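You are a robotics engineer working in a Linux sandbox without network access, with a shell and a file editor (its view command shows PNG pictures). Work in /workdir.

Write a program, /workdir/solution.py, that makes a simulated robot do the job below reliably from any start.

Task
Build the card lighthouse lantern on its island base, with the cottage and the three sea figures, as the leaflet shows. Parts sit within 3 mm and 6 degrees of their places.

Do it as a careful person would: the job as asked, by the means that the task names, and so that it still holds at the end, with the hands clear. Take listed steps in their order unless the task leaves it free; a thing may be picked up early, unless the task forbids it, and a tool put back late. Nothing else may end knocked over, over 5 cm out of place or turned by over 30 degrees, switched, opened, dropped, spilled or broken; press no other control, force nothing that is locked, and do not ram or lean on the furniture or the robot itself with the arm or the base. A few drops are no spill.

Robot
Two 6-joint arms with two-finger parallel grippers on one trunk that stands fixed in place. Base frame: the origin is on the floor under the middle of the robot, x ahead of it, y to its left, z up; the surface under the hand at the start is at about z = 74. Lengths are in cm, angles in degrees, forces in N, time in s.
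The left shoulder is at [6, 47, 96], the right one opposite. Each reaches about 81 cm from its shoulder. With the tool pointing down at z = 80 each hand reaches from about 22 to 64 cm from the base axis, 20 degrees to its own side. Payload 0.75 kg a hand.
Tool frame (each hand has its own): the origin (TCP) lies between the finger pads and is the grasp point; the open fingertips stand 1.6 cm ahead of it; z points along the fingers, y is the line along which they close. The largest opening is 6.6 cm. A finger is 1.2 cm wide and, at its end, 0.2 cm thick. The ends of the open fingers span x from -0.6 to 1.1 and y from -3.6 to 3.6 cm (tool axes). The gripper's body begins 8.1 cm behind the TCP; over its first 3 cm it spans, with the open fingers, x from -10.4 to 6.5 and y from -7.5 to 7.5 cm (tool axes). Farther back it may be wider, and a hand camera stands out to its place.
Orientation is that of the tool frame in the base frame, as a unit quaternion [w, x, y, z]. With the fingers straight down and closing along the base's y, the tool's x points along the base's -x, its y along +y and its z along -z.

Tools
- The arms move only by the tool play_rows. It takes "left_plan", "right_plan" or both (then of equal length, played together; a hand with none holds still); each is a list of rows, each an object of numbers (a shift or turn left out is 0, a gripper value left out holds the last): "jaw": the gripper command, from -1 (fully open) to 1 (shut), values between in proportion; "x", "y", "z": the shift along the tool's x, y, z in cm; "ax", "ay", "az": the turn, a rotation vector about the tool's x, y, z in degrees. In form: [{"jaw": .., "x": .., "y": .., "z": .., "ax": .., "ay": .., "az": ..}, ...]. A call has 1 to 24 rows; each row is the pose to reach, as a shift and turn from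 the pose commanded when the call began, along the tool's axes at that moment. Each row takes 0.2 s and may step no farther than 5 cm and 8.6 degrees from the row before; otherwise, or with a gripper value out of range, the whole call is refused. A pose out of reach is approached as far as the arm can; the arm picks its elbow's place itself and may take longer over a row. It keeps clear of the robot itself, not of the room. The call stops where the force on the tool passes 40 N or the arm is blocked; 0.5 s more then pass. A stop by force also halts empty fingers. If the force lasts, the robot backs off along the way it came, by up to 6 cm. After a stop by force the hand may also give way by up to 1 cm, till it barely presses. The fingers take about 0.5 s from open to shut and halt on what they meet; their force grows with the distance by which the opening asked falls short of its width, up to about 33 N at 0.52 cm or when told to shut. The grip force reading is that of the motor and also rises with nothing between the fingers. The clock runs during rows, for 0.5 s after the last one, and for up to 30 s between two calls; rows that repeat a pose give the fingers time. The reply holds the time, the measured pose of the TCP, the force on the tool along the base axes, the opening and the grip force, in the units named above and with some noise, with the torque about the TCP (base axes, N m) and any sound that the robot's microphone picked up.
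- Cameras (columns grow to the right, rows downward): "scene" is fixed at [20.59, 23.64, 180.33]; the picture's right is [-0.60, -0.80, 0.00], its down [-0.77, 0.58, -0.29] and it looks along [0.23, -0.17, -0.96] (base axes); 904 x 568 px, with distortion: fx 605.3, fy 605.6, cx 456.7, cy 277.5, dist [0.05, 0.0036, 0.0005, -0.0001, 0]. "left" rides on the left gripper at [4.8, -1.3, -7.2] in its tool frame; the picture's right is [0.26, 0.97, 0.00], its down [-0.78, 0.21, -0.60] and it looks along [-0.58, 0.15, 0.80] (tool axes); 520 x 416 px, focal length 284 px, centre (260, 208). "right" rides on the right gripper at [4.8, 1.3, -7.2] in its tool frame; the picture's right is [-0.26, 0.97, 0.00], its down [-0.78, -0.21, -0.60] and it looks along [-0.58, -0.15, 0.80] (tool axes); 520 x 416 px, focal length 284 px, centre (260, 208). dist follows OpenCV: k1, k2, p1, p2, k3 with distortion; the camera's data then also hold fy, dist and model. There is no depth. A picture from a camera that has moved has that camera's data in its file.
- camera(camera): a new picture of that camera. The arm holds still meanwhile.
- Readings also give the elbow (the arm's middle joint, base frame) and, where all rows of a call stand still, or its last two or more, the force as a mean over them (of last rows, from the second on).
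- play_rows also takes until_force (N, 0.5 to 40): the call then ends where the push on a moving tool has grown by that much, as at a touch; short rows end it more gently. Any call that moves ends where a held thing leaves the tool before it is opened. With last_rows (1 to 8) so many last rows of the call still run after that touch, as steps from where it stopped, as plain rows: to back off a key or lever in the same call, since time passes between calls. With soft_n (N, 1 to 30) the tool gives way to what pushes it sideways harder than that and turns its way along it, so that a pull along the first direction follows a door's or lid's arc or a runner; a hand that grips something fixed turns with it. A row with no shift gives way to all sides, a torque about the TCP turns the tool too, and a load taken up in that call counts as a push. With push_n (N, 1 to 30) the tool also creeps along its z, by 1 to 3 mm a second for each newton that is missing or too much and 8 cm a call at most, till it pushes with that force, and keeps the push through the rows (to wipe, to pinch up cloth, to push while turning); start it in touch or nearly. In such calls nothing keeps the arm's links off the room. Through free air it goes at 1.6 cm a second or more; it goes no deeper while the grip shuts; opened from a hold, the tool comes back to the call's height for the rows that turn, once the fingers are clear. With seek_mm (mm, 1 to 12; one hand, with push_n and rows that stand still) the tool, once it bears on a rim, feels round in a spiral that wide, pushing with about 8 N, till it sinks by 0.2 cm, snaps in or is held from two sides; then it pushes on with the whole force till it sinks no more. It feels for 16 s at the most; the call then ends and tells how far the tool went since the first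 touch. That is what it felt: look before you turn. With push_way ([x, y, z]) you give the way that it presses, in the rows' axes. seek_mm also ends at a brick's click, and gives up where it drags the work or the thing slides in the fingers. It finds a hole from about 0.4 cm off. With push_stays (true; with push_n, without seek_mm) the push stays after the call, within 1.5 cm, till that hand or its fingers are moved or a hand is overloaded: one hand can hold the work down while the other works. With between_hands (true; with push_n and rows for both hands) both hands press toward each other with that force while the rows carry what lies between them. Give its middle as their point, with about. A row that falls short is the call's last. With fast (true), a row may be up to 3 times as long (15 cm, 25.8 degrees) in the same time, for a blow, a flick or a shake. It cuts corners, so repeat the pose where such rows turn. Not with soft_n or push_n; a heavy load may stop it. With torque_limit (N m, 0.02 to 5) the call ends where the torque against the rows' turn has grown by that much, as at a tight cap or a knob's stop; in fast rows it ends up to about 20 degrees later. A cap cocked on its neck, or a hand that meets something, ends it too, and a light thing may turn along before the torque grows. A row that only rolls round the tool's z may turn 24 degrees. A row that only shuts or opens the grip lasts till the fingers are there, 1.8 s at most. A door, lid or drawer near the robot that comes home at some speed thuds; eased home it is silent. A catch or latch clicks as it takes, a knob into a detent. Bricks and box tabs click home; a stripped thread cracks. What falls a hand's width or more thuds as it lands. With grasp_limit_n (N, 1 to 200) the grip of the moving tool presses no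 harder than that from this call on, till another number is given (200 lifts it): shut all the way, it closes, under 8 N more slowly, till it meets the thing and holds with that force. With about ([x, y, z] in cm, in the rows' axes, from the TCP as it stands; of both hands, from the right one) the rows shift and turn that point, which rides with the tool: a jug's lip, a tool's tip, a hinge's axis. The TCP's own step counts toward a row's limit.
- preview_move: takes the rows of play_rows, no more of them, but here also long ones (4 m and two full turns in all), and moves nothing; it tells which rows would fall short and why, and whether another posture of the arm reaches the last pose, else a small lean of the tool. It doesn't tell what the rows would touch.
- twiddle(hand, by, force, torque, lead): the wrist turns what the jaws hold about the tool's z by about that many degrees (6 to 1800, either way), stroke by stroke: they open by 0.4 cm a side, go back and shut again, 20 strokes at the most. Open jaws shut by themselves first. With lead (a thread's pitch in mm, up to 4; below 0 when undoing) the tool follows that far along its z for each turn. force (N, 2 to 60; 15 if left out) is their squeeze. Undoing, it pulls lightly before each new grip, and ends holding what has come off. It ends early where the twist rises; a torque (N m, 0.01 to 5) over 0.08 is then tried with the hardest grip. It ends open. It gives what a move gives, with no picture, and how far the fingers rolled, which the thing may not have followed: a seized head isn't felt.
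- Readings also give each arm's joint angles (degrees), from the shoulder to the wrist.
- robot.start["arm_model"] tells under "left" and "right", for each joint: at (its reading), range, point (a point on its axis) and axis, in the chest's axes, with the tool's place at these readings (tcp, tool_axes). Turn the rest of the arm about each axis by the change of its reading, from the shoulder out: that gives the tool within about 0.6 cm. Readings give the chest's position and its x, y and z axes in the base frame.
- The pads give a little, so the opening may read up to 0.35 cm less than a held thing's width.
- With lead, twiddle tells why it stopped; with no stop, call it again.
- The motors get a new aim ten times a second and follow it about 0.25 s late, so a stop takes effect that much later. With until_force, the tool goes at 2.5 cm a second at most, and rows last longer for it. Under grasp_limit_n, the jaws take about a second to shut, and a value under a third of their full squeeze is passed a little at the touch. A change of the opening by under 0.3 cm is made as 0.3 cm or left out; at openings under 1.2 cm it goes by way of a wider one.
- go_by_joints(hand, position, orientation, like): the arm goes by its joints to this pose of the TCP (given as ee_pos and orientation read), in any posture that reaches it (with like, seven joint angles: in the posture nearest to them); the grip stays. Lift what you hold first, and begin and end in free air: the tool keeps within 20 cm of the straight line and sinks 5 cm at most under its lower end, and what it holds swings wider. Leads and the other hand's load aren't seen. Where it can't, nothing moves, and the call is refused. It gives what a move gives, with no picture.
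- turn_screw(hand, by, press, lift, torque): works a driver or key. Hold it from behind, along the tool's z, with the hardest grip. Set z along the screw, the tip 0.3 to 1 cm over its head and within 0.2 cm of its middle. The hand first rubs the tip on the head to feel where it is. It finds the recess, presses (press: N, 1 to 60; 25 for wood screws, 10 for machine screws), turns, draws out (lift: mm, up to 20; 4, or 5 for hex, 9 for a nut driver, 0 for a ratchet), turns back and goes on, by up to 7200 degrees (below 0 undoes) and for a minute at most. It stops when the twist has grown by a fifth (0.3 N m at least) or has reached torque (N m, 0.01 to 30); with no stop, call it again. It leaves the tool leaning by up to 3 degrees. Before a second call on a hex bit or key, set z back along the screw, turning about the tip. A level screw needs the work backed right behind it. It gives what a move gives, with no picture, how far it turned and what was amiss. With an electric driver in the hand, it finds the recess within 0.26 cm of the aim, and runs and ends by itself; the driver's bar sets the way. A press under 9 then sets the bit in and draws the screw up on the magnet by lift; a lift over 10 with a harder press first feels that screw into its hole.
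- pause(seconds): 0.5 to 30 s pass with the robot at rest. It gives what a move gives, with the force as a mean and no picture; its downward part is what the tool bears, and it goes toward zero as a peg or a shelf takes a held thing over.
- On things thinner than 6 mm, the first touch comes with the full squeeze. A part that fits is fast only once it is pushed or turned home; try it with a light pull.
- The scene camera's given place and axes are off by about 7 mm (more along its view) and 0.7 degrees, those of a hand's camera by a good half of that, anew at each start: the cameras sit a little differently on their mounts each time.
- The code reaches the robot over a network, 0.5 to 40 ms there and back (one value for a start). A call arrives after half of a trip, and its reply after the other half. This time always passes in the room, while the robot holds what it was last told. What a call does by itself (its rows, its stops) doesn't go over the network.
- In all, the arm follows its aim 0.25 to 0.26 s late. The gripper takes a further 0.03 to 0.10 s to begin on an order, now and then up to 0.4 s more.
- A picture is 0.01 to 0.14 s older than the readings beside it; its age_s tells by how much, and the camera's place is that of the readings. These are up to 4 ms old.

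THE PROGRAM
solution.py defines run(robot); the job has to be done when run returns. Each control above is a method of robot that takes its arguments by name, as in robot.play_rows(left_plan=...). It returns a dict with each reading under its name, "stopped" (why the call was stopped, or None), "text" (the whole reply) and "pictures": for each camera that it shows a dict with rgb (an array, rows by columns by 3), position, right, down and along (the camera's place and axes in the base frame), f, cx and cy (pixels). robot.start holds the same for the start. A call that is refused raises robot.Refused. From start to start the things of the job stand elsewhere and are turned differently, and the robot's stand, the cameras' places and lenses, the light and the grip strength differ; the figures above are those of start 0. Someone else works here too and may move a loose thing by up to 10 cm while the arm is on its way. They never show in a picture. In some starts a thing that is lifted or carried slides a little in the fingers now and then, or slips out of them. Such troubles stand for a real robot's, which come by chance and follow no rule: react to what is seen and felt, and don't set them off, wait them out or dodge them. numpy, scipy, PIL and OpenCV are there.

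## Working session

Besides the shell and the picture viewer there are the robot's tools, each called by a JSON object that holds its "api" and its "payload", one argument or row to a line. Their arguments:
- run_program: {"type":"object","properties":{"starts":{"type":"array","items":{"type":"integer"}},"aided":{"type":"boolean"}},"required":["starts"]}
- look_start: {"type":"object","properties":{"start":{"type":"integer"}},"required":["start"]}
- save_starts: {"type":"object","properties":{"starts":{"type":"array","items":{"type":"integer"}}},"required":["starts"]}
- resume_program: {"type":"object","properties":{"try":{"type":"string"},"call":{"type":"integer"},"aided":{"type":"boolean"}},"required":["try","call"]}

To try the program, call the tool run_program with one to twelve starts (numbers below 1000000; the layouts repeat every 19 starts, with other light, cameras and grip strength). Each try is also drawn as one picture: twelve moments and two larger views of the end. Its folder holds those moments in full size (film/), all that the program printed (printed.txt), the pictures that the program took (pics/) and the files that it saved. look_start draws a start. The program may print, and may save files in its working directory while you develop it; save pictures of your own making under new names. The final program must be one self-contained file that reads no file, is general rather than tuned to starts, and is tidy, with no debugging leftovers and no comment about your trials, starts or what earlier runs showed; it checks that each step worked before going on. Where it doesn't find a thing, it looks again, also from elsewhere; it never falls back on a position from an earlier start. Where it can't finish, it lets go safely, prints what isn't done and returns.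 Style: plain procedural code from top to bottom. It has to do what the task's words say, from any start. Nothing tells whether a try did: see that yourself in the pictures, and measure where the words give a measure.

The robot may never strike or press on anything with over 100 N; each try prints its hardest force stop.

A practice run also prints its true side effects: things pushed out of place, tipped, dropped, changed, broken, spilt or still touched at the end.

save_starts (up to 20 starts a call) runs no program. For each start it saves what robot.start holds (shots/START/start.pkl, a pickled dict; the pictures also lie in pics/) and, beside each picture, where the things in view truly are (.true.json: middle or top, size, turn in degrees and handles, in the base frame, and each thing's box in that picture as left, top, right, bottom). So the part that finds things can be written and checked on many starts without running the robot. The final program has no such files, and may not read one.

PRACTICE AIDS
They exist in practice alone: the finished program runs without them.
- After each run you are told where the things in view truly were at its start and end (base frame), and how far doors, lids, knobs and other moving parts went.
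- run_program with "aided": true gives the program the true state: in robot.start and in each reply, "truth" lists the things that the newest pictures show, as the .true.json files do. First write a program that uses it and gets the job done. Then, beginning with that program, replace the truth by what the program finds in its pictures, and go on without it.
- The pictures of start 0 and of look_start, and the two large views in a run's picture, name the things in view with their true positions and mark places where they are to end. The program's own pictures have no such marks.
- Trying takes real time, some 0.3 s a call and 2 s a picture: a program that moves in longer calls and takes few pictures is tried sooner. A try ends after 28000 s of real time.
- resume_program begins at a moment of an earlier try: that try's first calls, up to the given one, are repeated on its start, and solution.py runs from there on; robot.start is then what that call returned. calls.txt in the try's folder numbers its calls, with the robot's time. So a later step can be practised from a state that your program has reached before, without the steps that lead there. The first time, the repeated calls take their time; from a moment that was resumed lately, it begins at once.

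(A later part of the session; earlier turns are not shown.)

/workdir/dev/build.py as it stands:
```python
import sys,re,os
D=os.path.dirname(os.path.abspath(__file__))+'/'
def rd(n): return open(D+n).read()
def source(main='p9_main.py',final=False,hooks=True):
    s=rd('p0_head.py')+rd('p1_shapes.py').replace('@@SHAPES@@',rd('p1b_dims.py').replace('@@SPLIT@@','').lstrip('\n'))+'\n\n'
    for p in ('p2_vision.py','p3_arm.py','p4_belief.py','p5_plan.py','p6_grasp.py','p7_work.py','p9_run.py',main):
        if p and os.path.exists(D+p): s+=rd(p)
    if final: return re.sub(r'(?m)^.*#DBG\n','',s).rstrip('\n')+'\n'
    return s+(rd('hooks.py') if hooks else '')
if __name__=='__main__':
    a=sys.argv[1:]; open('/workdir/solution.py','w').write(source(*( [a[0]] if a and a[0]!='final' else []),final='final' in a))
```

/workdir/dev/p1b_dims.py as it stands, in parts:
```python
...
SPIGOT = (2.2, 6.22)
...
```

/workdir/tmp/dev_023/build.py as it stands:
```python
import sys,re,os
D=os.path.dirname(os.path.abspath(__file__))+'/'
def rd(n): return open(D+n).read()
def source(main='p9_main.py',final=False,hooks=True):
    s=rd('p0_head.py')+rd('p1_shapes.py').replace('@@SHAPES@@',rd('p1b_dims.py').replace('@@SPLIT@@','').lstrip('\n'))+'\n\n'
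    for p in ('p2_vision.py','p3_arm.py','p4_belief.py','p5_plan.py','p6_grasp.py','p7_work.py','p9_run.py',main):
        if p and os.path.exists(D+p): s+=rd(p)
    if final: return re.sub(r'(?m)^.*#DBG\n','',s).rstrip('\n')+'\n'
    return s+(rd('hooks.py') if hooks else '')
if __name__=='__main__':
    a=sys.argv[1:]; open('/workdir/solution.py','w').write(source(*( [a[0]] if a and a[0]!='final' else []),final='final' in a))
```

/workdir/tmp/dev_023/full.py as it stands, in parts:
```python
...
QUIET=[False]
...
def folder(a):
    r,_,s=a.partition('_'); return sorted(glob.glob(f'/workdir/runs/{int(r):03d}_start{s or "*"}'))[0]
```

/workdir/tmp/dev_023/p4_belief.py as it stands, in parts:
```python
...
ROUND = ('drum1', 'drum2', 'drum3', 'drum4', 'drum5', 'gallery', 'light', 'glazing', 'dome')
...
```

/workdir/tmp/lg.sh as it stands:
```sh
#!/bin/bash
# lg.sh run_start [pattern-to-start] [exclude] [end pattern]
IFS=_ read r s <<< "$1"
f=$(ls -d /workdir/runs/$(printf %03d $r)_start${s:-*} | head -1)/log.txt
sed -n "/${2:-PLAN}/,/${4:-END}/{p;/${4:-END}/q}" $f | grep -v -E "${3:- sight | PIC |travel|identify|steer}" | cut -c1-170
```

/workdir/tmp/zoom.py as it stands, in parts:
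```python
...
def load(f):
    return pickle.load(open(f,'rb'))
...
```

```bash
cd /workdir; export OMP_NUM_THREADS=1; cat > tmp/dr2.py <<'E'
import sys; sys.path.insert(0,'/workdir/dev')
from full import *
QUIET[0]=True
N={'widest tower drum':'drum1','wide tower drum':'drum2','medium tower drum':'drum3','narrow tower drum':'drum4','narrowest tower drum':'drum5','tower gallery':'gallery','battery tea light':'light','lantern glazing':'glazing','lantern dome':'dome'}
for d in sorted(glob.glob(f'/workdir/runs/{int(sys.argv[1]):03d}_*')):
    fs=sorted(glob.glob(d+'/s*.pk')); isl=None; rows=[]; tr={}; last=None
    for f in fs:
        s=load(f)
        for t in s['truth'] or []:
            if t['name']=='island base': isl=t
            tr[N.get(t['name'],t['name'])]=t
        S=[n for n in ROUND if s['things'].get(n,{}).get('seated')]
        if S and S!=last: rows.append([tr[n]['centre'][:2] for n in S]); last=S
    if isl is None: print(d,'no island'); continue
    print(d[-12:],isl['centre'],isl['yaw'],isl['size'])
    for r in rows:
        r=np.array(r)-isl['centre'][:2]-SPIGOT
        print('   x',' '.join('%4.1f'%v for v in r[:,0]).ljust(46),' y',' '.join('%4.1f'%v for v in r[:,1]))
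E
python tmp/dr2.py 23
```

```text
/workdir/runs/023_start21 no island
/workdir/runs/023_start23 no island
/workdir/runs/023_start24 no island
/workdir/runs/023_start25 no island
/workdir/runs/023_start28 no island
/workdir/runs/023_start29 no island
/workdir/runs/023_start30 no island
/023_start31 [52.6, -12.1, 76.0] -90.0 [24.0, 13.2, 2.2]
   x -0.1                                            y  0.1
   x -0.1 -0.1                                       y -0.0 -0.0
   x -0.1 -0.1 -0.1                                  y -0.0 -0.0 -0.1
   x -0.1 -0.1 -0.1 -0.1                             y -0.0 -0.0 -0.0 -0.0
   x -0.1 -0.1 -0.1 -0.1 -0.1                        y -0.0 -0.0 -0.0 -0.0 -0.0
   x -0.1 -0.1 -0.1 -0.1 -0.2 -0.2                   y -0.0 -0.0 -0.0 -0.0 -0.0  0.1
   x -0.1 -0.1 -0.1 -0.1 -0.2 -0.2 -0.2              y -0.0 -0.0 -0.0 -0.0 -0.0 -0.0 -0.0
   x -0.0 -0.0 -0.0 -0.1 -0.0 -0.0  0.1 -0.1         y -0.0 -0.0 -0.0 -0.0 -0.0 -0.0 -0.0 -0.1
   x -0.0 -0.0 -0.0 -0.1 -0.0 -0.0  0.1 -0.1 -0.0    y -0.0 -0.0 -0.0 -0.0 -0.0 -0.0 -0.0 -0.1 -0.1
/workdir/runs/023_start32 no island
/023_start37 [47.6, -2.0, 76.0] -90.0 [24.0, 13.2, 2.2]
   x -0.0                                            y -0.1
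   x -0.1 -0.1                                       y -0.0 -0.0
   x -0.0 -0.0 -0.0                                  y -0.1 -0.1 -0.1
   x -0.0 -0.0  0.1  0.1                             y -0.1 -0.1 -0.1 -0.2
   x -0.0 -0.0  0.1  0.1 -0.0                        y -0.1 -0.1 -0.1 -0.1 -0.1
   x -0.0 -0.0  0.1  0.1 -0.0 -0.0                   y -0.1 -0.1 -0.1 -0.1 -0.0 -0.0
   x -0.0 -0.1 -0.0 -0.1 -0.1 -0.0 -0.0              y -0.1 -0.1 -0.2 -0.1 -0.1 -0.1 -0.1
   x -0.1 -0.1 -0.1 -0.1 -0.1 -0.1 -0.0 -0.1         y -0.1 -0.1 -0.1 -0.1 -0.0 -0.0 -0.0  0.1
   x -0.1 -0.1 -0.1 -0.1 -0.1 -0.1 -0.0 -0.1 -0.1    y -0.1 -0.1 -0.1 -0.1 -0.0 -0.0 -0.0  0.1  0.2
```

```bash
cd /workdir; export OMP_NUM_THREADS=1; cat > tmp/dr3.py <<'E'
import sys; sys.path.insert(0,'/workdir/dev')
from full import *
QUIET[0]=True
N={'widest tower drum':'drum1','wide tower drum':'drum2','medium tower drum':'drum3','narrow tower drum':'drum4','narrowest tower drum':'drum5','tower gallery':'gallery','battery tea light':'light','lantern glazing':'glazing','lantern dome':'dome'}
for a in sys.argv[1:]:
    d=folder(a); last=None; print(d)
    for f in sorted(glob.glob(d+'/s*.pk')):
        s=load(f)
        if not s['things'].get('gallery',{}).get('seated'): continue
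        tr={N.get(t['name'],t['name']):t for t in s['truth']}
        row=' '.join(('%.1f,%.1f'%tuple(tr[n]['centre'][:2]) if n in tr else '-').ljust(10) for n in ('island base',)+ROUND)
        if row!=last: print(f[-7:-3],[h['load'] for h in s['hands'].values() if h['load']],row)
        last=row
E
python tmp/dr3.py 23_31 23_21 23_30
```

```text
/workdir/runs/023_start31
s127 [] -          54.7,-5.9  -          54.7,-5.9  54.7,-5.9  54.6,-5.9  54.6,-5.8  62.8,-23.5 67.3,18.3  30.6,-4.2 
s129 ['light'] 52.6,-12.1 54.7,-5.9  -          54.7,-5.9  54.7,-5.9  54.6,-5.9  54.6,-5.8  54.5,-5.8  67.3,18.3  30.6,-4.2 
s130 ['light'] -          54.7,-5.9  54.7,-5.9  54.7,-5.9  54.7,-5.9  54.6,-5.9  54.6,-5.8  54.4,-5.9  67.3,18.3  30.6,-4.2 
s131 ['light'] -          54.7,-5.9  54.7,-5.9  54.7,-5.9  54.7,-5.9  54.6,-5.9  54.6,-5.8  54.6,-5.8  67.3,18.3  30.6,-4.2 
s133 ['light'] -          54.7,-5.9  54.7,-5.9  54.7,-5.9  54.7,-5.9  54.6,-5.9  54.6,-5.9  54.6,-6.0  67.3,18.3  30.6,-4.2 
s135 [] -          54.7,-5.9  54.7,-5.9  54.7,-5.9  54.7,-5.9  54.6,-5.9  54.6,-5.9  54.6,-5.9  67.3,18.3  30.6,-4.2 
s138 [] 52.6,-12.1 54.7,-5.9  -          54.7,-5.9  54.7,-5.9  54.6,-5.9  54.6,-5.9  54.6,-5.9  67.3,18.3  30.6,-4.2 
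s139 ['glazing'] 52.6,-12.1 54.7,-5.9  -          54.7,-5.9  54.7,-5.9  54.6,-5.9  54.6,-5.9  54.6,-5.9  54.5,-5.7  30.6,-4.2 
s140 ['glazing'] -          54.7,-5.9  54.7,-5.9  54.7,-5.9  54.7,-5.9  54.6,-5.9  54.6,-5.9  54.6,-5.9  54.5,-5.7  30.6,-4.2 
s141 ['glazing'] -          54.7,-5.9  54.7,-5.9  54.7,-5.9  54.7,-5.9  54.6,-5.9  54.6,-5.9  54.6,-5.9  54.7,-6.0  30.6,-4.2 
s143 ['glazing'] -          54.7,-5.9  54.8,-5.9  54.7,-5.9  54.7,-5.9  54.7,-6.0  54.7,-6.0  54.6,-6.2  54.3,-7.0  30.6,-4.2 
s145 ['glazing'] -          54.7,-5.9  54.8,-5.9  54.7,-5.9  54.7,-5.9  54.7,-6.0  54.7,-6.0  54.6,-6.2  54.7,-6.0  30.6,-4.2 
s147 ['glazing'] -          54.8,-5.9  54.8,-5.9  54.7,-5.9  54.7,-6.0  54.7,-6.0  54.8,-6.0  54.8,-5.9  54.8,-5.9  30.6,-4.2 
s148 ['glazing'] -          54.8,-5.9  54.8,-5.9  54.8,-5.9  54.7,-6.0  54.7,-6.0  54.8,-6.0  54.8,-5.9  54.8,-5.9  30.6,-4.2 
s149 [] -          54.8,-5.9  54.8,-5.9  54.8,-5.9  54.7,-5.9  54.8,-5.9  54.8,-5.9  54.9,-5.9  54.7,-6.0  30.6,-4.2 
s151 [] -          54.8,-5.9  -          54.8,-5.9  54.7,-5.9  54.8,-5.9  54.8,-5.9  54.9,-5.9  54.7,-6.0  30.6,-4.2 
s153 ['dome'] 52.6,-12.1 54.8,-5.9  -          54.8,-5.9  54.7,-5.9  54.8,-5.9  54.8,-5.9  54.9,-5.9  54.7,-6.0  54.6,-5.9 
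s154 ['dome'] -          54.8,-5.9  54.8,-5.9  54.8,-5.9  54.7,-5.9  54.8,-5.9  54.8,-5.9  54.9,-5.9  54.7,-6.0  54.6,-5.9 
s155 ['dome'] -          54.8,-5.9  54.8,-5.9  54.8,-5.9  54.7,-5.9  54.8,-5.9  54.8,-5.9  54.9,-5.9  54.7,-6.0  54.7,-6.0 
s157 ['dome'] -          54.8,-5.9  54.8,-5.9  54.8,-5.9  54.7,-5.9  54.8,-5.9  54.8,-5.9  54.9,-5.9  54.7,-6.0  54.8,-6.0 
s167 ['whale'] -          54.8,-5.9  54.8,-5.8  54.8,-5.9  54.7,-5.9  54.8,-5.9  54.8,-5.9  54.9,-5.9  54.7,-6.0  54.8,-6.0 
s171 [] -          54.8,-5.9  54.8,-5.9  54.9,-5.9  55.0,-5.9  55.0,-5.9  55.0,-5.9  55.1,-5.9  55.1,-6.0  55.1,-5.9 
s173 ['seahorse'] -          54.8,-5.9  54.8,-5.9  54.9,-5.9  55.0,-5.9  55.0,-5.9  55.0,-5.9  55.1,-5.9  55.1,-5.9  55.1,-5.9 
s177 ['seahorse'] -          54.8,-5.9  54.8,-5.9  54.9,-5.9  55.0,-5.9  55.0,-5.9  55.0,-5.9  55.1,-5.9  55.1,-6.0  55.1,-6.0 
s179 [] -          54.8,-5.9  54.8,-5.9  54.9,-5.9  55.0,-5.9  55.0,-5.9  55.0,-5.9  55.1,-5.9  55.1,-6.0  55.1,-5.9 
s184 ['boat'] -          54.8,-5.9  54.8,-5.9  54.9,-5.9  55.0,-5.9  55.0,-5.9  55.0,-5.9  55.1,-5.9  55.1,-6.0  55.1,-6.0 
s185 ['boat'] -          54.8,-5.9  54.8,-5.9  54.9,-5.9  55.0,-5.9  55.0,-5.9  55.0,-5.9  55.1,-5.9  55.1,-6.0  55.1,-5.9 
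s186 [] -          54.8,-5.9  54.9,-5.8  54.9,-5.9  55.0,-5.9  55.0,-5.9  55.0,-5.9  55.1,-5.9  55.1,-5.9  55.1,-5.9 
/workdir/runs/023_start21
s143 [] -          54.7,4.3   54.6,4.3   54.6,4.3   54.6,4.3   54.7,4.3   54.7,4.2   54.0,17.0  61.4,37.7  34.2,19.7 
s145 ['light'] -          54.7,4.3   54.6,4.3   54.6,4.3   54.6,4.3   54.7,4.3   54.7,4.2   54.6,4.2   61.4,37.7  34.2,19.7 
s147 ['light'] -          54.7,4.3   54.6,4.3   54.6,4.3   54.6,4.3   54.7,4.3   54.7,4.2   54.7,4.2   61.4,37.7  34.2,19.7 
s149 ['light'] -          54.7,4.3   54.6,4.3   54.6,4.3   54.6,4.3   54.7,4.3   54.7,4.2   54.6,4.2   61.4,37.7  34.2,19.7 
s155 ['glazing'] -          54.7,4.3   54.6,4.3   54.6,4.3   54.6,4.3   54.7,4.3   54.7,4.2   54.6,4.2   54.9,4.2   34.2,19.7 
s157 ['glazing'] -          54.7,4.3   54.6,4.3   54.6,4.3   54.6,4.3   54.7,4.3   54.7,4.2   54.6,4.2   54.7,4.1   34.2,19.7 
s159 ['glazing'] -          54.6,4.3   54.5,4.3   54.5,4.4   54.4,4.4   54.3,4.4   54.3,4.4   54.3,4.4   54.7,4.2   34.2,19.7 
s161 [] -          54.7,4.3   54.6,4.3   54.5,4.3   54.5,4.3   54.4,4.3   54.4,4.3   54.5,4.3   55.0,4.1   34.2,19.7 
s167 ['glazing'] -          54.7,4.3   54.6,4.3   54.5,4.3   54.5,4.3   54.4,4.3   54.4,4.2   54.5,4.2   54.5,4.2   34.2,19.7 
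s171 ['glazing'] -          54.7,4.3   54.6,4.3   54.5,4.3   54.4,4.3   54.4,4.3   54.3,4.3   54.4,4.3   54.4,4.2   34.2,19.7 
s172 ['glazing'] -          54.7,4.3   54.6,4.3   54.5,4.3   54.5,4.3   54.4,4.3   54.3,4.3   54.4,4.3   54.4,4.2   34.2,19.7 
s173 [] -          54.7,4.3   54.6,4.3   54.6,4.3   54.5,4.3   54.5,4.3   54.4,4.2   54.5,4.2   54.3,4.2   34.2,19.7 
s177 ['dome'] -          54.7,4.3   54.6,4.3   54.6,4.3   54.5,4.3   54.5,4.3   54.4,4.2   54.5,4.2   54.3,4.2   54.6,4.3  
s179 ['dome'] -          54.7,4.3   54.6,4.3   54.6,4.3   54.5,4.3   54.5,4.3   54.4,4.2   54.5,4.2   54.3,4.2   54.5,4.3  
s181 ['dome'] -          54.7,4.3   54.6,4.3   54.6,4.3   54.5,4.3   54.5,4.3   54.4,4.2   54.5,4.2   54.4,4.2   54.5,4.2  
s189 ['whale'] -          54.6,4.2   54.6,4.3   54.5,4.3   54.5,4.3   54.4,4.3   54.4,4.2   54.5,4.2   54.4,4.2   54.4,4.2  
s191 ['whale'] -          54.7,4.2   54.7,4.2   54.6,4.3   54.6,4.3   54.5,4.2   54.5,4.2   54.5,4.2   54.5,4.2   54.5,4.2  
s192 ['whale'] -          54.7,4.2   54.7,4.3   54.6,4.3   54.6,4.3   54.5,4.2   54.5,4.2   54.5,4.2   54.5,4.2   54.5,4.2  
s195 [] -          54.8,4.2   54.8,4.3   54.9,4.3   54.9,4.3   55.0,4.4   55.0,4.4   55.1,4.4   55.1,4.4   55.2,4.4  
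s201 ['seahorse'] -          54.7,4.2   54.8,4.3   54.8,4.3   54.9,4.3   54.9,4.4   54.9,4.4   55.0,4.4   55.0,4.4   55.1,4.4  
s211 ['boat'] -          54.7,4.2   54.8,4.2   54.8,4.3   54.8,4.3   54.9,4.4   54.9,4.3   55.0,4.4   55.0,4.4   55.1,4.4  
/workdir/runs/023_start30
s146 [] -          49.7,9.2   49.7,9.2   49.6,9.2   49.6,9.3   49.5,9.3   49.6,9.4   57.2,9.9   50.1,37.7  40.1,41.5 
s148 ['light'] -          49.7,9.2   49.7,9.2   49.6,9.2   49.6,9.3   49.5,9.3   49.6,9.4   49.7,9.3   50.1,37.7  40.1,41.5 
s150 ['light'] -          49.7,9.2   49.7,9.2   49.6,9.2   49.6,9.3   49.5,9.3   49.6,9.4   49.6,9.3   50.1,37.7  40.1,41.5 
s151 ['light'] -          49.7,9.2   49.7,9.2   49.6,9.2   49.6,9.3   49.5,9.3   49.6,9.4   49.5,9.3   50.1,37.7  40.1,41.5 
s152 ['light'] -          49.7,9.2   49.7,9.2   49.6,9.2   49.6,9.3   49.5,9.3   49.5,9.3   49.5,9.4   50.1,37.7  40.1,41.5 
s158 ['glazing'] -          49.7,9.2   49.7,9.2   49.6,9.2   49.6,9.3   49.5,9.3   49.5,9.3   49.5,9.4   49.7,9.4   40.1,41.5 
s160 ['glazing'] -          49.7,9.2   49.7,9.2   49.6,9.2   49.6,9.3   49.5,9.3   49.5,9.3   49.5,9.4   49.5,9.3   40.1,41.5 
s162 ['glazing'] -          49.7,9.2   49.7,9.2   49.6,9.2   49.5,9.2   49.5,9.2   49.4,9.3   49.5,9.3   49.3,9.4   40.1,41.5 
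s163 ['glazing'] -          49.7,9.2   49.7,9.2   49.6,9.2   49.5,9.2   49.5,9.2   49.4,9.3   49.4,9.3   49.3,9.4   40.1,41.5 
s164 [] -          49.7,9.2   49.7,9.2   49.6,9.2   49.6,9.2   49.6,9.2   49.5,9.3   49.6,9.3   49.5,9.3   40.1,41.5 
s168 ['dome'] -          49.7,9.2   49.7,9.2   49.6,9.2   49.6,9.2   49.6,9.2   49.5,9.3   49.6,9.3   49.5,9.3   49.5,9.4  
s170 ['dome'] -          49.7,9.2   49.7,9.2   49.6,9.2   49.6,9.2   49.6,9.2   49.5,9.3   49.6,9.3   49.5,9.3   49.4,9.3  
s172 ['dome'] -          49.7,9.2   49.7,9.2   49.6,9.2   49.6,9.2   49.6,9.2   49.5,9.3   49.6,9.3   49.5,9.3   49.4,9.2  
s182 ['whale'] -          49.7,9.2   49.6,9.2   49.6,9.2   49.5,9.2   49.5,9.2   49.5,9.3   49.5,9.3   49.4,9.3   49.4,9.2  
s192 ['seahorse'] -          49.6,9.2   49.6,9.2   49.5,9.2   49.5,9.2   49.5,9.2   49.4,9.2   49.5,9.3   49.4,9.3   49.3,9.2  
s202 ['boat'] -          49.6,9.2   49.6,9.2   49.5,9.2   49.5,9.2   49.5,9.2   49.4,9.3   49.5,9.3   49.4,9.3   49.3,9.2  
```

```bash
cd /workdir; export OMP_NUM_THREADS=1; for r in 23_21 23_31; do bash tmp/lg.sh $r "PLAN whale" " sight |identify|descent| ease" "PLAN seahorse"; done; grep -h "PLAN \(whale\|seahorse\|boat\)" runs/023*/log.txt; python tmp/dr3.py 23_23 23_37 23_24 23_28 23_29 | grep -v "'light'\|'glazing'" | cut -c1-130
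```

```text
688|1046|1777 PLAN whale 2.91 right 45.00 True [47.91 5.65 75.46]
689|1049|1778 travel right [13.78 24.14 111.51 59.61 47.45 62.53] 1
691|1054|1780 PIC 185 right [1.15 1.11 1.09]
693|1057|1782    steer [-0.24 -0.11 0.10] [-0.05 0.18 0.17 0.31 -0.17 -0.17]
695|1058|1782    steer [0.01 -0.06 0.00] [-0.04 0.15 0.23 0.36 -0.15 -0.22]
696|1058|1783 PIC 186 right [1.56 1.49 1.49]
701|1063|1785   grasp miss [0.05 -0.08 0.02 -0.17 -0.14 -0.03] ([45.0, -21.1, 77.2], -90.0, 90)
702|1065|1792   gripped whale 0.10
703|1067|1797 travel right [42.83 53.72 59.12 46.97 40.75 105.96] None
704|1072|1801 travel right [42.83 53.72 59.12 46.97 40.75 105.96] 3
706|1076|1805   watch 2.34 [-2.71 6.40 5.95] 1
710|1081|1809 PIC 187 right [1.34 1.30 1.29]
711|1081|1810 PIC 188 left [1.38 1.34 1.38]
711|1081|1811   seen whale [0.46 0.38 -1.17] [0.51 -0.60 0.08] ([47.8, 5.4, 80.4], -90.0, 90)
713|1084|1812    steer [0.09 0.01 0.32] [-0.02 0.02 -0.05 -0.05 -0.09 0.21]
715|1086|1815    steer [-0.00 0.04 0.03] [0.02 -0.01 -0.04 -0.10 -0.18 0.30]
716|1086|1815 PIC 189 right [1.40 1.34 1.34]
717|1086|1816 PIC 190 left [1.36 1.32 1.37]
717|1086|1816   seen whale [-0.01 0.01 0.06] [0.16 -0.01 -0.18] ([48.0, 5.5, 79.1], -90.0, 90)
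718|1087|1817   dipped whale [-0.20 -0.06 -0.39]
719|1088|1820     stir 0 [-0.23 -0.07 -1.03]
720|1089|1823     stir 1 [-0.29 -0.11 -1.04]
721|1089|1826     stir 2 [0.07 -0.04 -0.94]
722|1090|1829     stir 3 [0.12 0.14 -0.88]
723|1091|1832     stir 4 [0.09 0.15 -0.90]
724|1092|1836     stir 5 [-0.20 0.10 -0.89]
725|1092|1839     stir 6 [-0.15 -0.10 -0.75]
726|1093|1842   lowered whale [-0.02 -0.02 -0.21]
727|1094|1845     stir 0 [-0.12 -0.06 -0.07]
728|1094|1845 PIC 191 right [1.35 1.30 1.29]
729|1094|1846 PIC 192 left [1.30 1.27 1.31]
729|1094|1847   in whale [-0.07 -0.05 -0.08] [42.81 57.31 58.80 49.61 38.48 102.31] ([48.0, 5.5, 77.8], -90.0, 90)
732|1098|1851 PIC 193 right [1.39 1.35 1.34]
733|1098|1852 PIC 194 left [1.39 1.34 1.39]
733|1098|1852   left whale True [0.05 0.06 0.06] [-0.26 0.08 -0.30] ([48.0, 5.5, 77.8], -90.0, 90)
733|1098|1853 PLAN seahorse 0.27 right 25.00 True [47.80 -1.96 75.47]
619|822|1344 PLAN whale 2.25 right 45.00 True [48.08 -4.23 75.46]
620|824|1345 travel right [-0.03 25.80 108.99 48.34 62.14 53.79] 3
622|829|1347 PIC 161 right [1.29 1.34 1.43]
624|831|1348    steer [0.07 0.05 0.00] [-0.02 0.13 0.30 0.32 -0.32 -0.14]
625|831|1348 PIC 162 right [1.43 1.48 1.60]
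628|834|1350   grasp miss [0.06 0.00 0.06 -0.34 -0.23 -0.05] ([45.0, -31.2, 77.2], -90.0, 90)
629|836|1356   gripped whale 0.08
630|838|1361 travel right [34.98 44.70 78.03 51.79 45.63 84.21] 3
632|843|1365   watch 2.74 [-9.18 3.76 6.91] 1
636|847|1369 PIC 163 right [1.39 1.45 1.56]
637|847|1370 PIC 164 left [1.33 1.29 1.32]
637|847|1371   seen whale [0.51 0.26 -0.94] [1.00 -0.76 0.20] ([47.9, -4.6, 80.1], -90.0, 90)
639|850|1372    steer [0.06 0.02 0.17] [-0.10 0.13 0.09 0.35 -0.12 -0.06]
641|851|1374    steer [0.07 0.05 0.06] [-0.04 0.10 0.04 0.26 -0.27 -0.11]
643|853|1375    steer [0.02 -0.01 0.01] [-0.07 0.12 0.03 0.33 -0.25 -0.07]
644|853|1375 PIC 165 right [1.37 1.43 1.54]
645|853|1376 PIC 166 left [1.13 1.10 1.12]
645|853|1377   seen whale [0.01 0.02 -0.03] [0.35 0.10 -0.04] ([48.1, -4.6, 79.2], -90.0, 91)
646|854|1378   dipped whale [-0.18 -0.02 -0.40]
647|855|1381     stir 0 [-0.19 -0.03 -1.05]
648|856|1383     stir 1 [-0.22 -0.05 -1.05]
649|857|1386     stir 2 [-0.03 -0.13 -1.07]
650|857|1389     stir 3 [0.18 -0.03 -0.98]
651|858|1392     stir 4 [0.12 0.12 -0.84]
652|859|1395     stir 5 [-0.02 0.11 -0.85]
653|860|1399     stir 6 [-0.15 -0.06 -0.68]
654|860|1402   lowered whale [-0.06 0.01 -0.10]
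655|860|1402 PIC 167 right [1.30 1.35 1.45]
656|860|1403 PIC 168 left [1.11 1.07 1.10]
656|860|1403   in whale [-0.00 0.04 -0.11] [35.01 47.76 78.70 55.29 43.10 79.40] ([48.0, -4.6, 77.8], -90.0, 90)
659|865|1407 PIC 169 right [1.31 1.37 1.48]
660|865|1408 PIC 170 left [1.26 1.22 1.25]
660|865|1409   left whale True [0.00 0.02 0.08] [0.45 0.24 -0.16] ([48.0, -4.6, 77.8], -90.0, 90)
660|865|1409 PLAN seahorse 0.02 right 10.00 True [48.14 -11.84 75.47]
688|1046|1777 PLAN whale 2.91 right 45.00 True [47.91 5.65 75.46]
733|1098|1853 PLAN seahorse 0.27 right 25.00 True [47.80 -1.96 75.47]
773|1144|1913 PLAN boat 0.03 right 5.00 True [47.69 -9.58 75.47]
635|846|1297 PLAN whale 2.32 right 45.00 True [43.04 0.67 75.46]
683|899|1378 PLAN seahorse 0.04 right 5.00 True [43.16 -6.94 75.46]
723|945|1444 PLAN boat 0.00 right 0.00 True [43.27 -14.56 75.46]
551|721|1245 PLAN whale 2.73 right 45.00 True [47.75 5.52 75.46]
603|777|1353 PLAN seahorse 0.29 right 25.00 True [47.77 -2.09 75.47]
644|823|1427 PLAN boat 0.04 right 10.00 True [47.79 -9.71 75.47]
689|835|1377 PLAN whale 3.07 right 45.00 True [47.98 5.97 75.46]
752|899|1482 PLAN seahorse 0.33 right 25.00 True [48.08 -1.65 75.46]
794|944|1555 PLAN boat 0.05 right 10.00 True [48.18 -9.26 75.47]
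538|693|1158 PLAN whale 3.06 right 45.00 True [47.95 5.91 75.46]
587|745|1265 PLAN seahorse 0.36 right 25.00 True [48.14 -1.70 75.46]
630|789|1335 PLAN boat 0.06 right 10.00 True [48.33 -9.32 75.46]
683|850|1497 PLAN whale 2.24 left 50.00 True [42.36 10.23 75.46]
725|901|1571 PLAN seahorse 0.23 right 20.00 True [42.17 2.62 75.46]
766|949|1636 PLAN boat 0.01 right 5.00 True [41.99 -4.99 75.46]
619|822|1344 PLAN whale 2.25 right 45.00 True [48.08 -4.23 75.46]
660|865|1409 PLAN seahorse 0.02 right 10.00 True [48.14 -11.84 75.47]
703|909|1483 PLAN boat 0.01 right 0.00 True [48.20 -19.46 75.47]
744|894|1637 PLAN whale 2.31 right 45.00 True [42.83 6.28 75.46]
810|961|1770 PLAN seahorse 0.10 right 15.00 True [42.88 -1.33 75.46]
850|1005|1841 PLAN boat 0.00 right 0.00 True [42.92 -8.95 75.46]
/workdir/runs/023_start23
s140 [] -          49.7,-0.7  49.6,-0.7  49.7,-0.7  49.7,-0.7  49.7,-0.7  49.7,-0.7  37.0,28.8  53.4,21.2  44.4,11.3 
s148 [] -          49.7,-0.7  49.6,-0.7  49.7,-0.7  49.7,-0.7  49.7,-0.7  49.7,-0.7  49.6,-0.6  53.4,21.2  44.4,11.3 
s162 ['dome'] -          49.7,-0.7  49.6,-0.7  49.7,-0.7  49.7,-0.7  49.7,-0.7  49.7,-0.6  49.6,-0.6  49.6,-0.7  49.6,-0.7 
s163 ['dome'] -          49.7,-0.7  49.6,-0.7  49.7,-0.7  49.7,-0.7  49.7,-0.7  49.7,-0.6  49.6,-0.6  49.6,-0.7  49.6,-0.8 
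s164 ['dome'] -          49.7,-0.7  49.6,-0.7  49.7,-0.7  49.7,-0.7  49.7,-0.7  49.7,-0.6  49.6,-0.6  49.6,-0.7  49.5,-0.6 
s165 ['dome'] -          49.7,-0.7  49.6,-0.7  49.7,-0.7  49.7,-0.7  49.7,-0.7  49.7,-0.6  49.6,-0.6  49.6,-0.7  49.5,-0.7 
s166 ['dome'] -          49.7,-0.7  49.6,-0.7  49.7,-0.7  49.7,-0.7  49.7,-0.7  49.7,-0.6  49.6,-0.6  49.5,-0.6  49.4,-0.6 
s168 [] -          49.7,-0.7  49.6,-0.7  49.7,-0.7  49.7,-0.7  49.7,-0.7  49.7,-0.6  49.7,-0.6  49.6,-0.7  49.5,-0.6 
s174 ['whale'] -          49.7,-0.7  49.6,-0.7  49.7,-0.7  49.7,-0.7  49.7,-0.7  49.7,-0.7  49.6,-0.6  49.5,-0.7  49.5,-0.6 
s178 ['whale'] -          49.7,-0.7  49.7,-0.7  49.7,-0.7  49.7,-0.7  49.7,-0.7  49.7,-0.7  49.7,-0.6  49.6,-0.7  49.5,-0.6 
s182 [] -          49.8,-0.8  49.9,-0.8  49.9,-0.7  50.0,-0.7  50.0,-0.7  50.1,-0.7  50.0,-0.6  50.1,-0.6  50.1,-0.6 
s198 ['boat'] -          49.8,-0.8  49.9,-0.8  49.9,-0.8  50.0,-0.7  50.0,-0.7  50.1,-0.7  50.0,-0.6  50.1,-0.6  50.1,-0.6 
/workdir/runs/023_start37
s144 [] -          49.8,4.1   49.8,4.1   49.9,4.1   49.9,4.1   49.8,4.2   49.8,4.2   54.0,26.7  47.3,27.0  31.0,-0.1 
s154 [] -          49.8,4.1   49.7,4.1   49.8,4.0   49.7,4.1   49.7,4.1   49.8,4.1   49.8,4.1   47.3,27.0  31.0,-0.1 
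s166 [] -          49.7,4.1   49.7,4.1   49.7,4.1   49.7,4.1   49.7,4.2   49.7,4.2   49.8,4.2   49.7,4.3   31.0,-0.1 
s170 ['dome'] -          49.7,4.1   49.7,4.1   49.7,4.1   49.7,4.1   49.7,4.2   49.7,4.2   49.8,4.2   49.7,4.3   49.6,4.2  
s171 ['dome'] -          49.7,4.1   49.7,4.1   49.7,4.1   49.7,4.1   49.7,4.2   49.7,4.2   49.8,4.2   49.7,4.3   49.6,4.1  
s172 ['dome'] -          49.7,4.1   49.7,4.1   49.7,4.1   49.7,4.1   49.7,4.2   49.7,4.2   49.8,4.2   49.7,4.3   49.5,4.1  
s174 ['dome'] -          49.7,4.1   49.7,4.1   49.7,4.1   49.7,4.1   49.7,4.2   49.7,4.2   49.8,4.2   49.7,4.3   49.7,4.2  
s175 ['dome'] -          49.7,4.1   49.7,4.1   49.7,4.1   49.7,4.1   49.7,4.2   49.7,4.2   49.8,4.2   49.7,4.3   49.7,4.1  
s176 ['dome'] -          49.7,4.1   49.7,4.1   49.7,4.1   49.7,4.1   49.7,4.2   49.7,4.2   49.8,4.2   49.7,4.3   49.6,4.3  
s178 ['dome'] -          49.7,4.1   49.7,4.1   49.7,4.1   49.7,4.1   49.7,4.2   49.7,4.2   49.8,4.2   49.7,4.3   49.7,4.4  
s182 [] -          -          49.7,4.1   49.7,4.1   49.7,4.1   -          49.7,4.2   49.8,4.2   49.7,4.3   49.7,4.4  
s184 ['whale'] -          49.7,4.1   49.7,4.1   49.7,4.1   49.7,4.1   -          49.7,4.2   49.8,4.2   49.7,4.3   49.7,4.4  
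s185 ['whale'] -          49.7,4.1   49.7,4.1   49.7,4.1   49.7,4.1   49.7,4.2   49.7,4.2   49.8,4.2   49.7,4.3   49.7,4.4  
s186 ['whale'] -          49.7,4.1   49.7,4.1   49.7,4.1   49.6,4.1   49.6,4.2   49.7,4.2   49.7,4.2   49.7,4.3   49.6,4.4  
s188 ['whale'] -          49.7,4.1   49.7,4.1   49.7,4.1   49.6,4.1   49.6,4.1   49.7,4.2   49.7,4.2   49.7,4.3   49.7,4.4  
s190 [] -          49.7,4.1   49.7,4.1   49.7,4.1   49.7,4.1   49.7,4.1   49.7,4.2   49.7,4.2   49.7,4.3   49.7,4.4  
s192 [] -          49.8,4.2   49.8,4.2   49.9,4.2   49.9,4.2   50.0,4.3   50.0,4.3   50.0,4.3   50.1,4.3   50.0,4.3  
s198 ['seahorse'] -          49.7,4.2   49.7,4.2   49.8,4.2   49.8,4.2   49.9,4.3   49.9,4.3   49.9,4.3   50.0,4.3   50.0,4.3  
s208 ['boat'] -          49.7,4.2   49.8,4.2   49.8,4.2   49.9,4.2   49.9,4.3   50.0,4.3   49.9,4.3   50.0,4.3   50.0,4.3  
/workdir/runs/023_start24
s126 [] -          54.7,4.3   54.7,4.2   54.7,4.3   54.7,4.2   54.7,4.3   54.7,4.3   33.9,38.8  72.8,28.8  40.2,5.1  
s144 [] -          54.7,4.3   54.7,4.2   54.7,4.3   54.7,4.2   54.7,4.2   54.8,4.2   54.9,4.2   54.8,4.3   40.2,5.1  
s148 ['dome'] -          54.7,4.3   54.7,4.2   54.7,4.3   54.7,4.2   54.7,4.2   54.8,4.2   54.9,4.2   54.8,4.3   54.7,4.3  
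s150 ['dome'] -          54.7,4.3   54.7,4.2   54.7,4.3   54.7,4.2   54.7,4.2   54.8,4.2   54.9,4.2   54.8,4.3   54.8,4.2  
s152 ['dome'] -          54.7,4.3   54.7,4.2   54.7,4.3   54.7,4.2   54.7,4.2   54.8,4.2   54.9,4.2   54.8,4.3   54.7,4.3  
s158 ['whale'] -          54.7,4.3   54.7,4.2   54.7,4.3   54.7,4.2   54.8,4.2   54.8,4.2   54.9,4.2   54.8,4.3   54.7,4.3  
s160 ['whale'] -          54.6,4.2   54.7,4.2   54.6,4.2   54.6,4.2   54.7,4.2   54.7,4.2   54.8,4.2   54.7,4.3   54.7,4.2  
s162 ['whale'] -          54.6,4.2   54.7,4.2   54.6,4.2   54.6,4.2   54.7,4.2   54.7,4.2   54.8,4.2   54.7,4.2   54.7,4.2  
s164 [] -          54.7,4.2   54.7,4.2   54.6,4.2   54.6,4.2   54.7,4.2   54.7,4.2   54.8,4.2   54.7,4.2   54.7,4.2  
s166 [] -          54.7,4.2   54.7,4.2   54.8,4.3   54.8,4.3   54.8,4.2   54.9,4.2   54.8,4.2   54.9,4.2   54.9,4.2  
s172 ['seahorse'] -          54.7,4.2   54.7,4.2   54.7,4.3   54.8,4.3   54.8,4.2   54.8,4.2   54.8,4.2   54.9,4.2   54.9,4.2  
s182 ['boat'] -          54.6,4.2   54.7,4.2   54.7,4.3   54.8,4.3   54.8,4.2   54.8,4.2   54.8,4.2   54.8,4.2   54.9,4.2  
/workdir/runs/023_start28
s149 [] -          54.7,4.3   54.7,4.3   54.7,4.3   54.7,4.3   54.6,4.4   54.6,4.4   38.6,8.0   59.4,40.8  49.2,36.5 
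s157 [] -          54.7,4.3   54.7,4.3   54.7,4.3   54.7,4.3   54.6,4.3   54.6,4.4   54.6,4.4   59.4,40.8  49.2,36.5 
s167 [] -          54.7,4.3   54.7,4.3   54.7,4.3   54.6,4.3   54.6,4.4   54.6,4.4   54.6,4.3   54.6,4.4   49.2,36.5 
s171 ['dome'] -          54.7,4.3   54.7,4.3   54.7,4.3   54.6,4.3   54.6,4.4   54.6,4.4   54.6,4.3   54.6,4.4   54.7,4.3  
s173 ['dome'] -          54.7,4.3   54.7,4.3   54.7,4.3   54.6,4.3   54.6,4.4   54.6,4.4   54.6,4.3   54.6,4.4   54.6,4.3  
s175 ['dome'] -          54.7,4.3   54.7,4.3   54.7,4.3   54.6,4.3   54.6,4.4   54.6,4.4   54.6,4.3   54.6,4.3   54.6,4.3  
s177 [] -          54.7,4.3   54.7,4.3   54.7,4.3   54.6,4.3   54.6,4.4   54.6,4.4   54.6,4.3   54.6,4.3   54.6,4.2  
s179 [] -          54.7,4.3   54.7,4.3   54.7,4.3   54.6,4.3   -          54.6,4.4   54.6,4.3   54.6,4.3   54.6,4.2  
s181 ['whale'] -          54.7,4.3   54.7,4.3   54.7,4.3   54.6,4.3   54.6,4.4   54.6,4.4   54.6,4.3   54.6,4.3   54.6,4.2  
s187 ['whale'] -          54.7,4.2   54.6,4.3   54.6,4.3   54.6,4.3   54.6,4.4   54.6,4.4   54.6,4.3   54.6,4.3   54.5,4.2  
s191 [] -          54.7,4.2   54.8,4.2   54.8,4.2   54.9,4.3   54.9,4.3   54.8,4.3   54.8,4.2   54.7,4.3   54.7,4.3  
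s195 ['seahorse'] -          54.7,4.2   54.8,4.2   54.8,4.2   54.9,4.3   54.8,4.3   54.8,4.3   54.8,4.2   54.7,4.3   54.7,4.3  
s197 ['seahorse'] -          54.7,4.2   54.8,4.2   54.8,4.2   54.8,4.3   54.8,4.3   54.8,4.3   54.8,4.2   54.7,4.3   54.7,4.3  
s203 ['boat'] -          54.7,4.2   54.8,4.2   54.8,4.2   54.9,4.3   54.8,4.3   54.8,4.3   54.8,4.2   54.7,4.3   54.7,4.3  
s205 ['boat'] -          54.7,4.2   54.7,4.2   54.8,4.2   54.8,4.3   54.8,4.3   54.8,4.3   54.8,4.2   54.7,4.3   54.7,4.3  
s207 ['boat'] -          54.7,4.2   54.7,4.2   54.8,4.2   54.8,4.3   54.8,4.2   54.8,4.3   54.7,4.2   54.7,4.3   54.7,4.3  
/workdir/runs/023_start29
s121 [] -          54.8,4.2   54.8,4.2   54.8,4.2   54.9,4.2   54.8,4.1   54.8,4.1   29.6,9.3   58.0,15.1  39.0,8.8  
s143 ['dome'] -          54.8,4.2   54.8,4.2   54.8,4.2   54.9,4.2   54.8,4.1   54.8,4.1   54.7,4.1   54.7,4.0   55.0,4.2  
s145 ['dome'] -          54.8,4.2   54.8,4.2   54.8,4.2   54.9,4.2   54.8,4.1   54.8,4.1   54.7,4.1   54.7,4.0   54.7,4.0  
s157 ['whale'] -          54.8,4.1   54.9,4.1   54.9,4.1   54.9,4.1   54.8,4.1   54.8,4.1   54.8,4.0   54.7,4.0   54.7,4.0  
s161 [] -          54.8,4.2   54.9,4.2   54.9,4.2   54.9,4.2   54.9,4.1   54.9,4.1   54.9,4.1   54.9,4.0   54.9,4.0  
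s169 ['seahorse'] -          54.7,4.1   54.8,4.1   54.8,4.1   54.9,4.1   54.9,4.1   54.8,4.1   54.8,4.1   54.8,4.0   54.8,4.0  
```

```bash
cd /workdir; export OMP_NUM_THREADS=1; cat tmp/sheet.py; python tmp/sheet.py 23_21 .9 189-197
```

```text
import sys; sys.path.insert(0,'/workdir/dev')
from full import *
# sheet.py run scale n1 n2 ... (a-b ranges)
d=folder(sys.argv[1]); ns=[]
for a in sys.argv[3:]:
    ns+=list(range(int(a.split('-')[0]),int(a.split('-')[-1])+1))
cv2.imwrite('/workdir/tmp/a.png',pack([raw(f'{d}/s{n:03d}.pk',float(sys.argv[2])) for n in ns if os.path.exists(f'{d}/s{n:03d}.pk')],1600))
```

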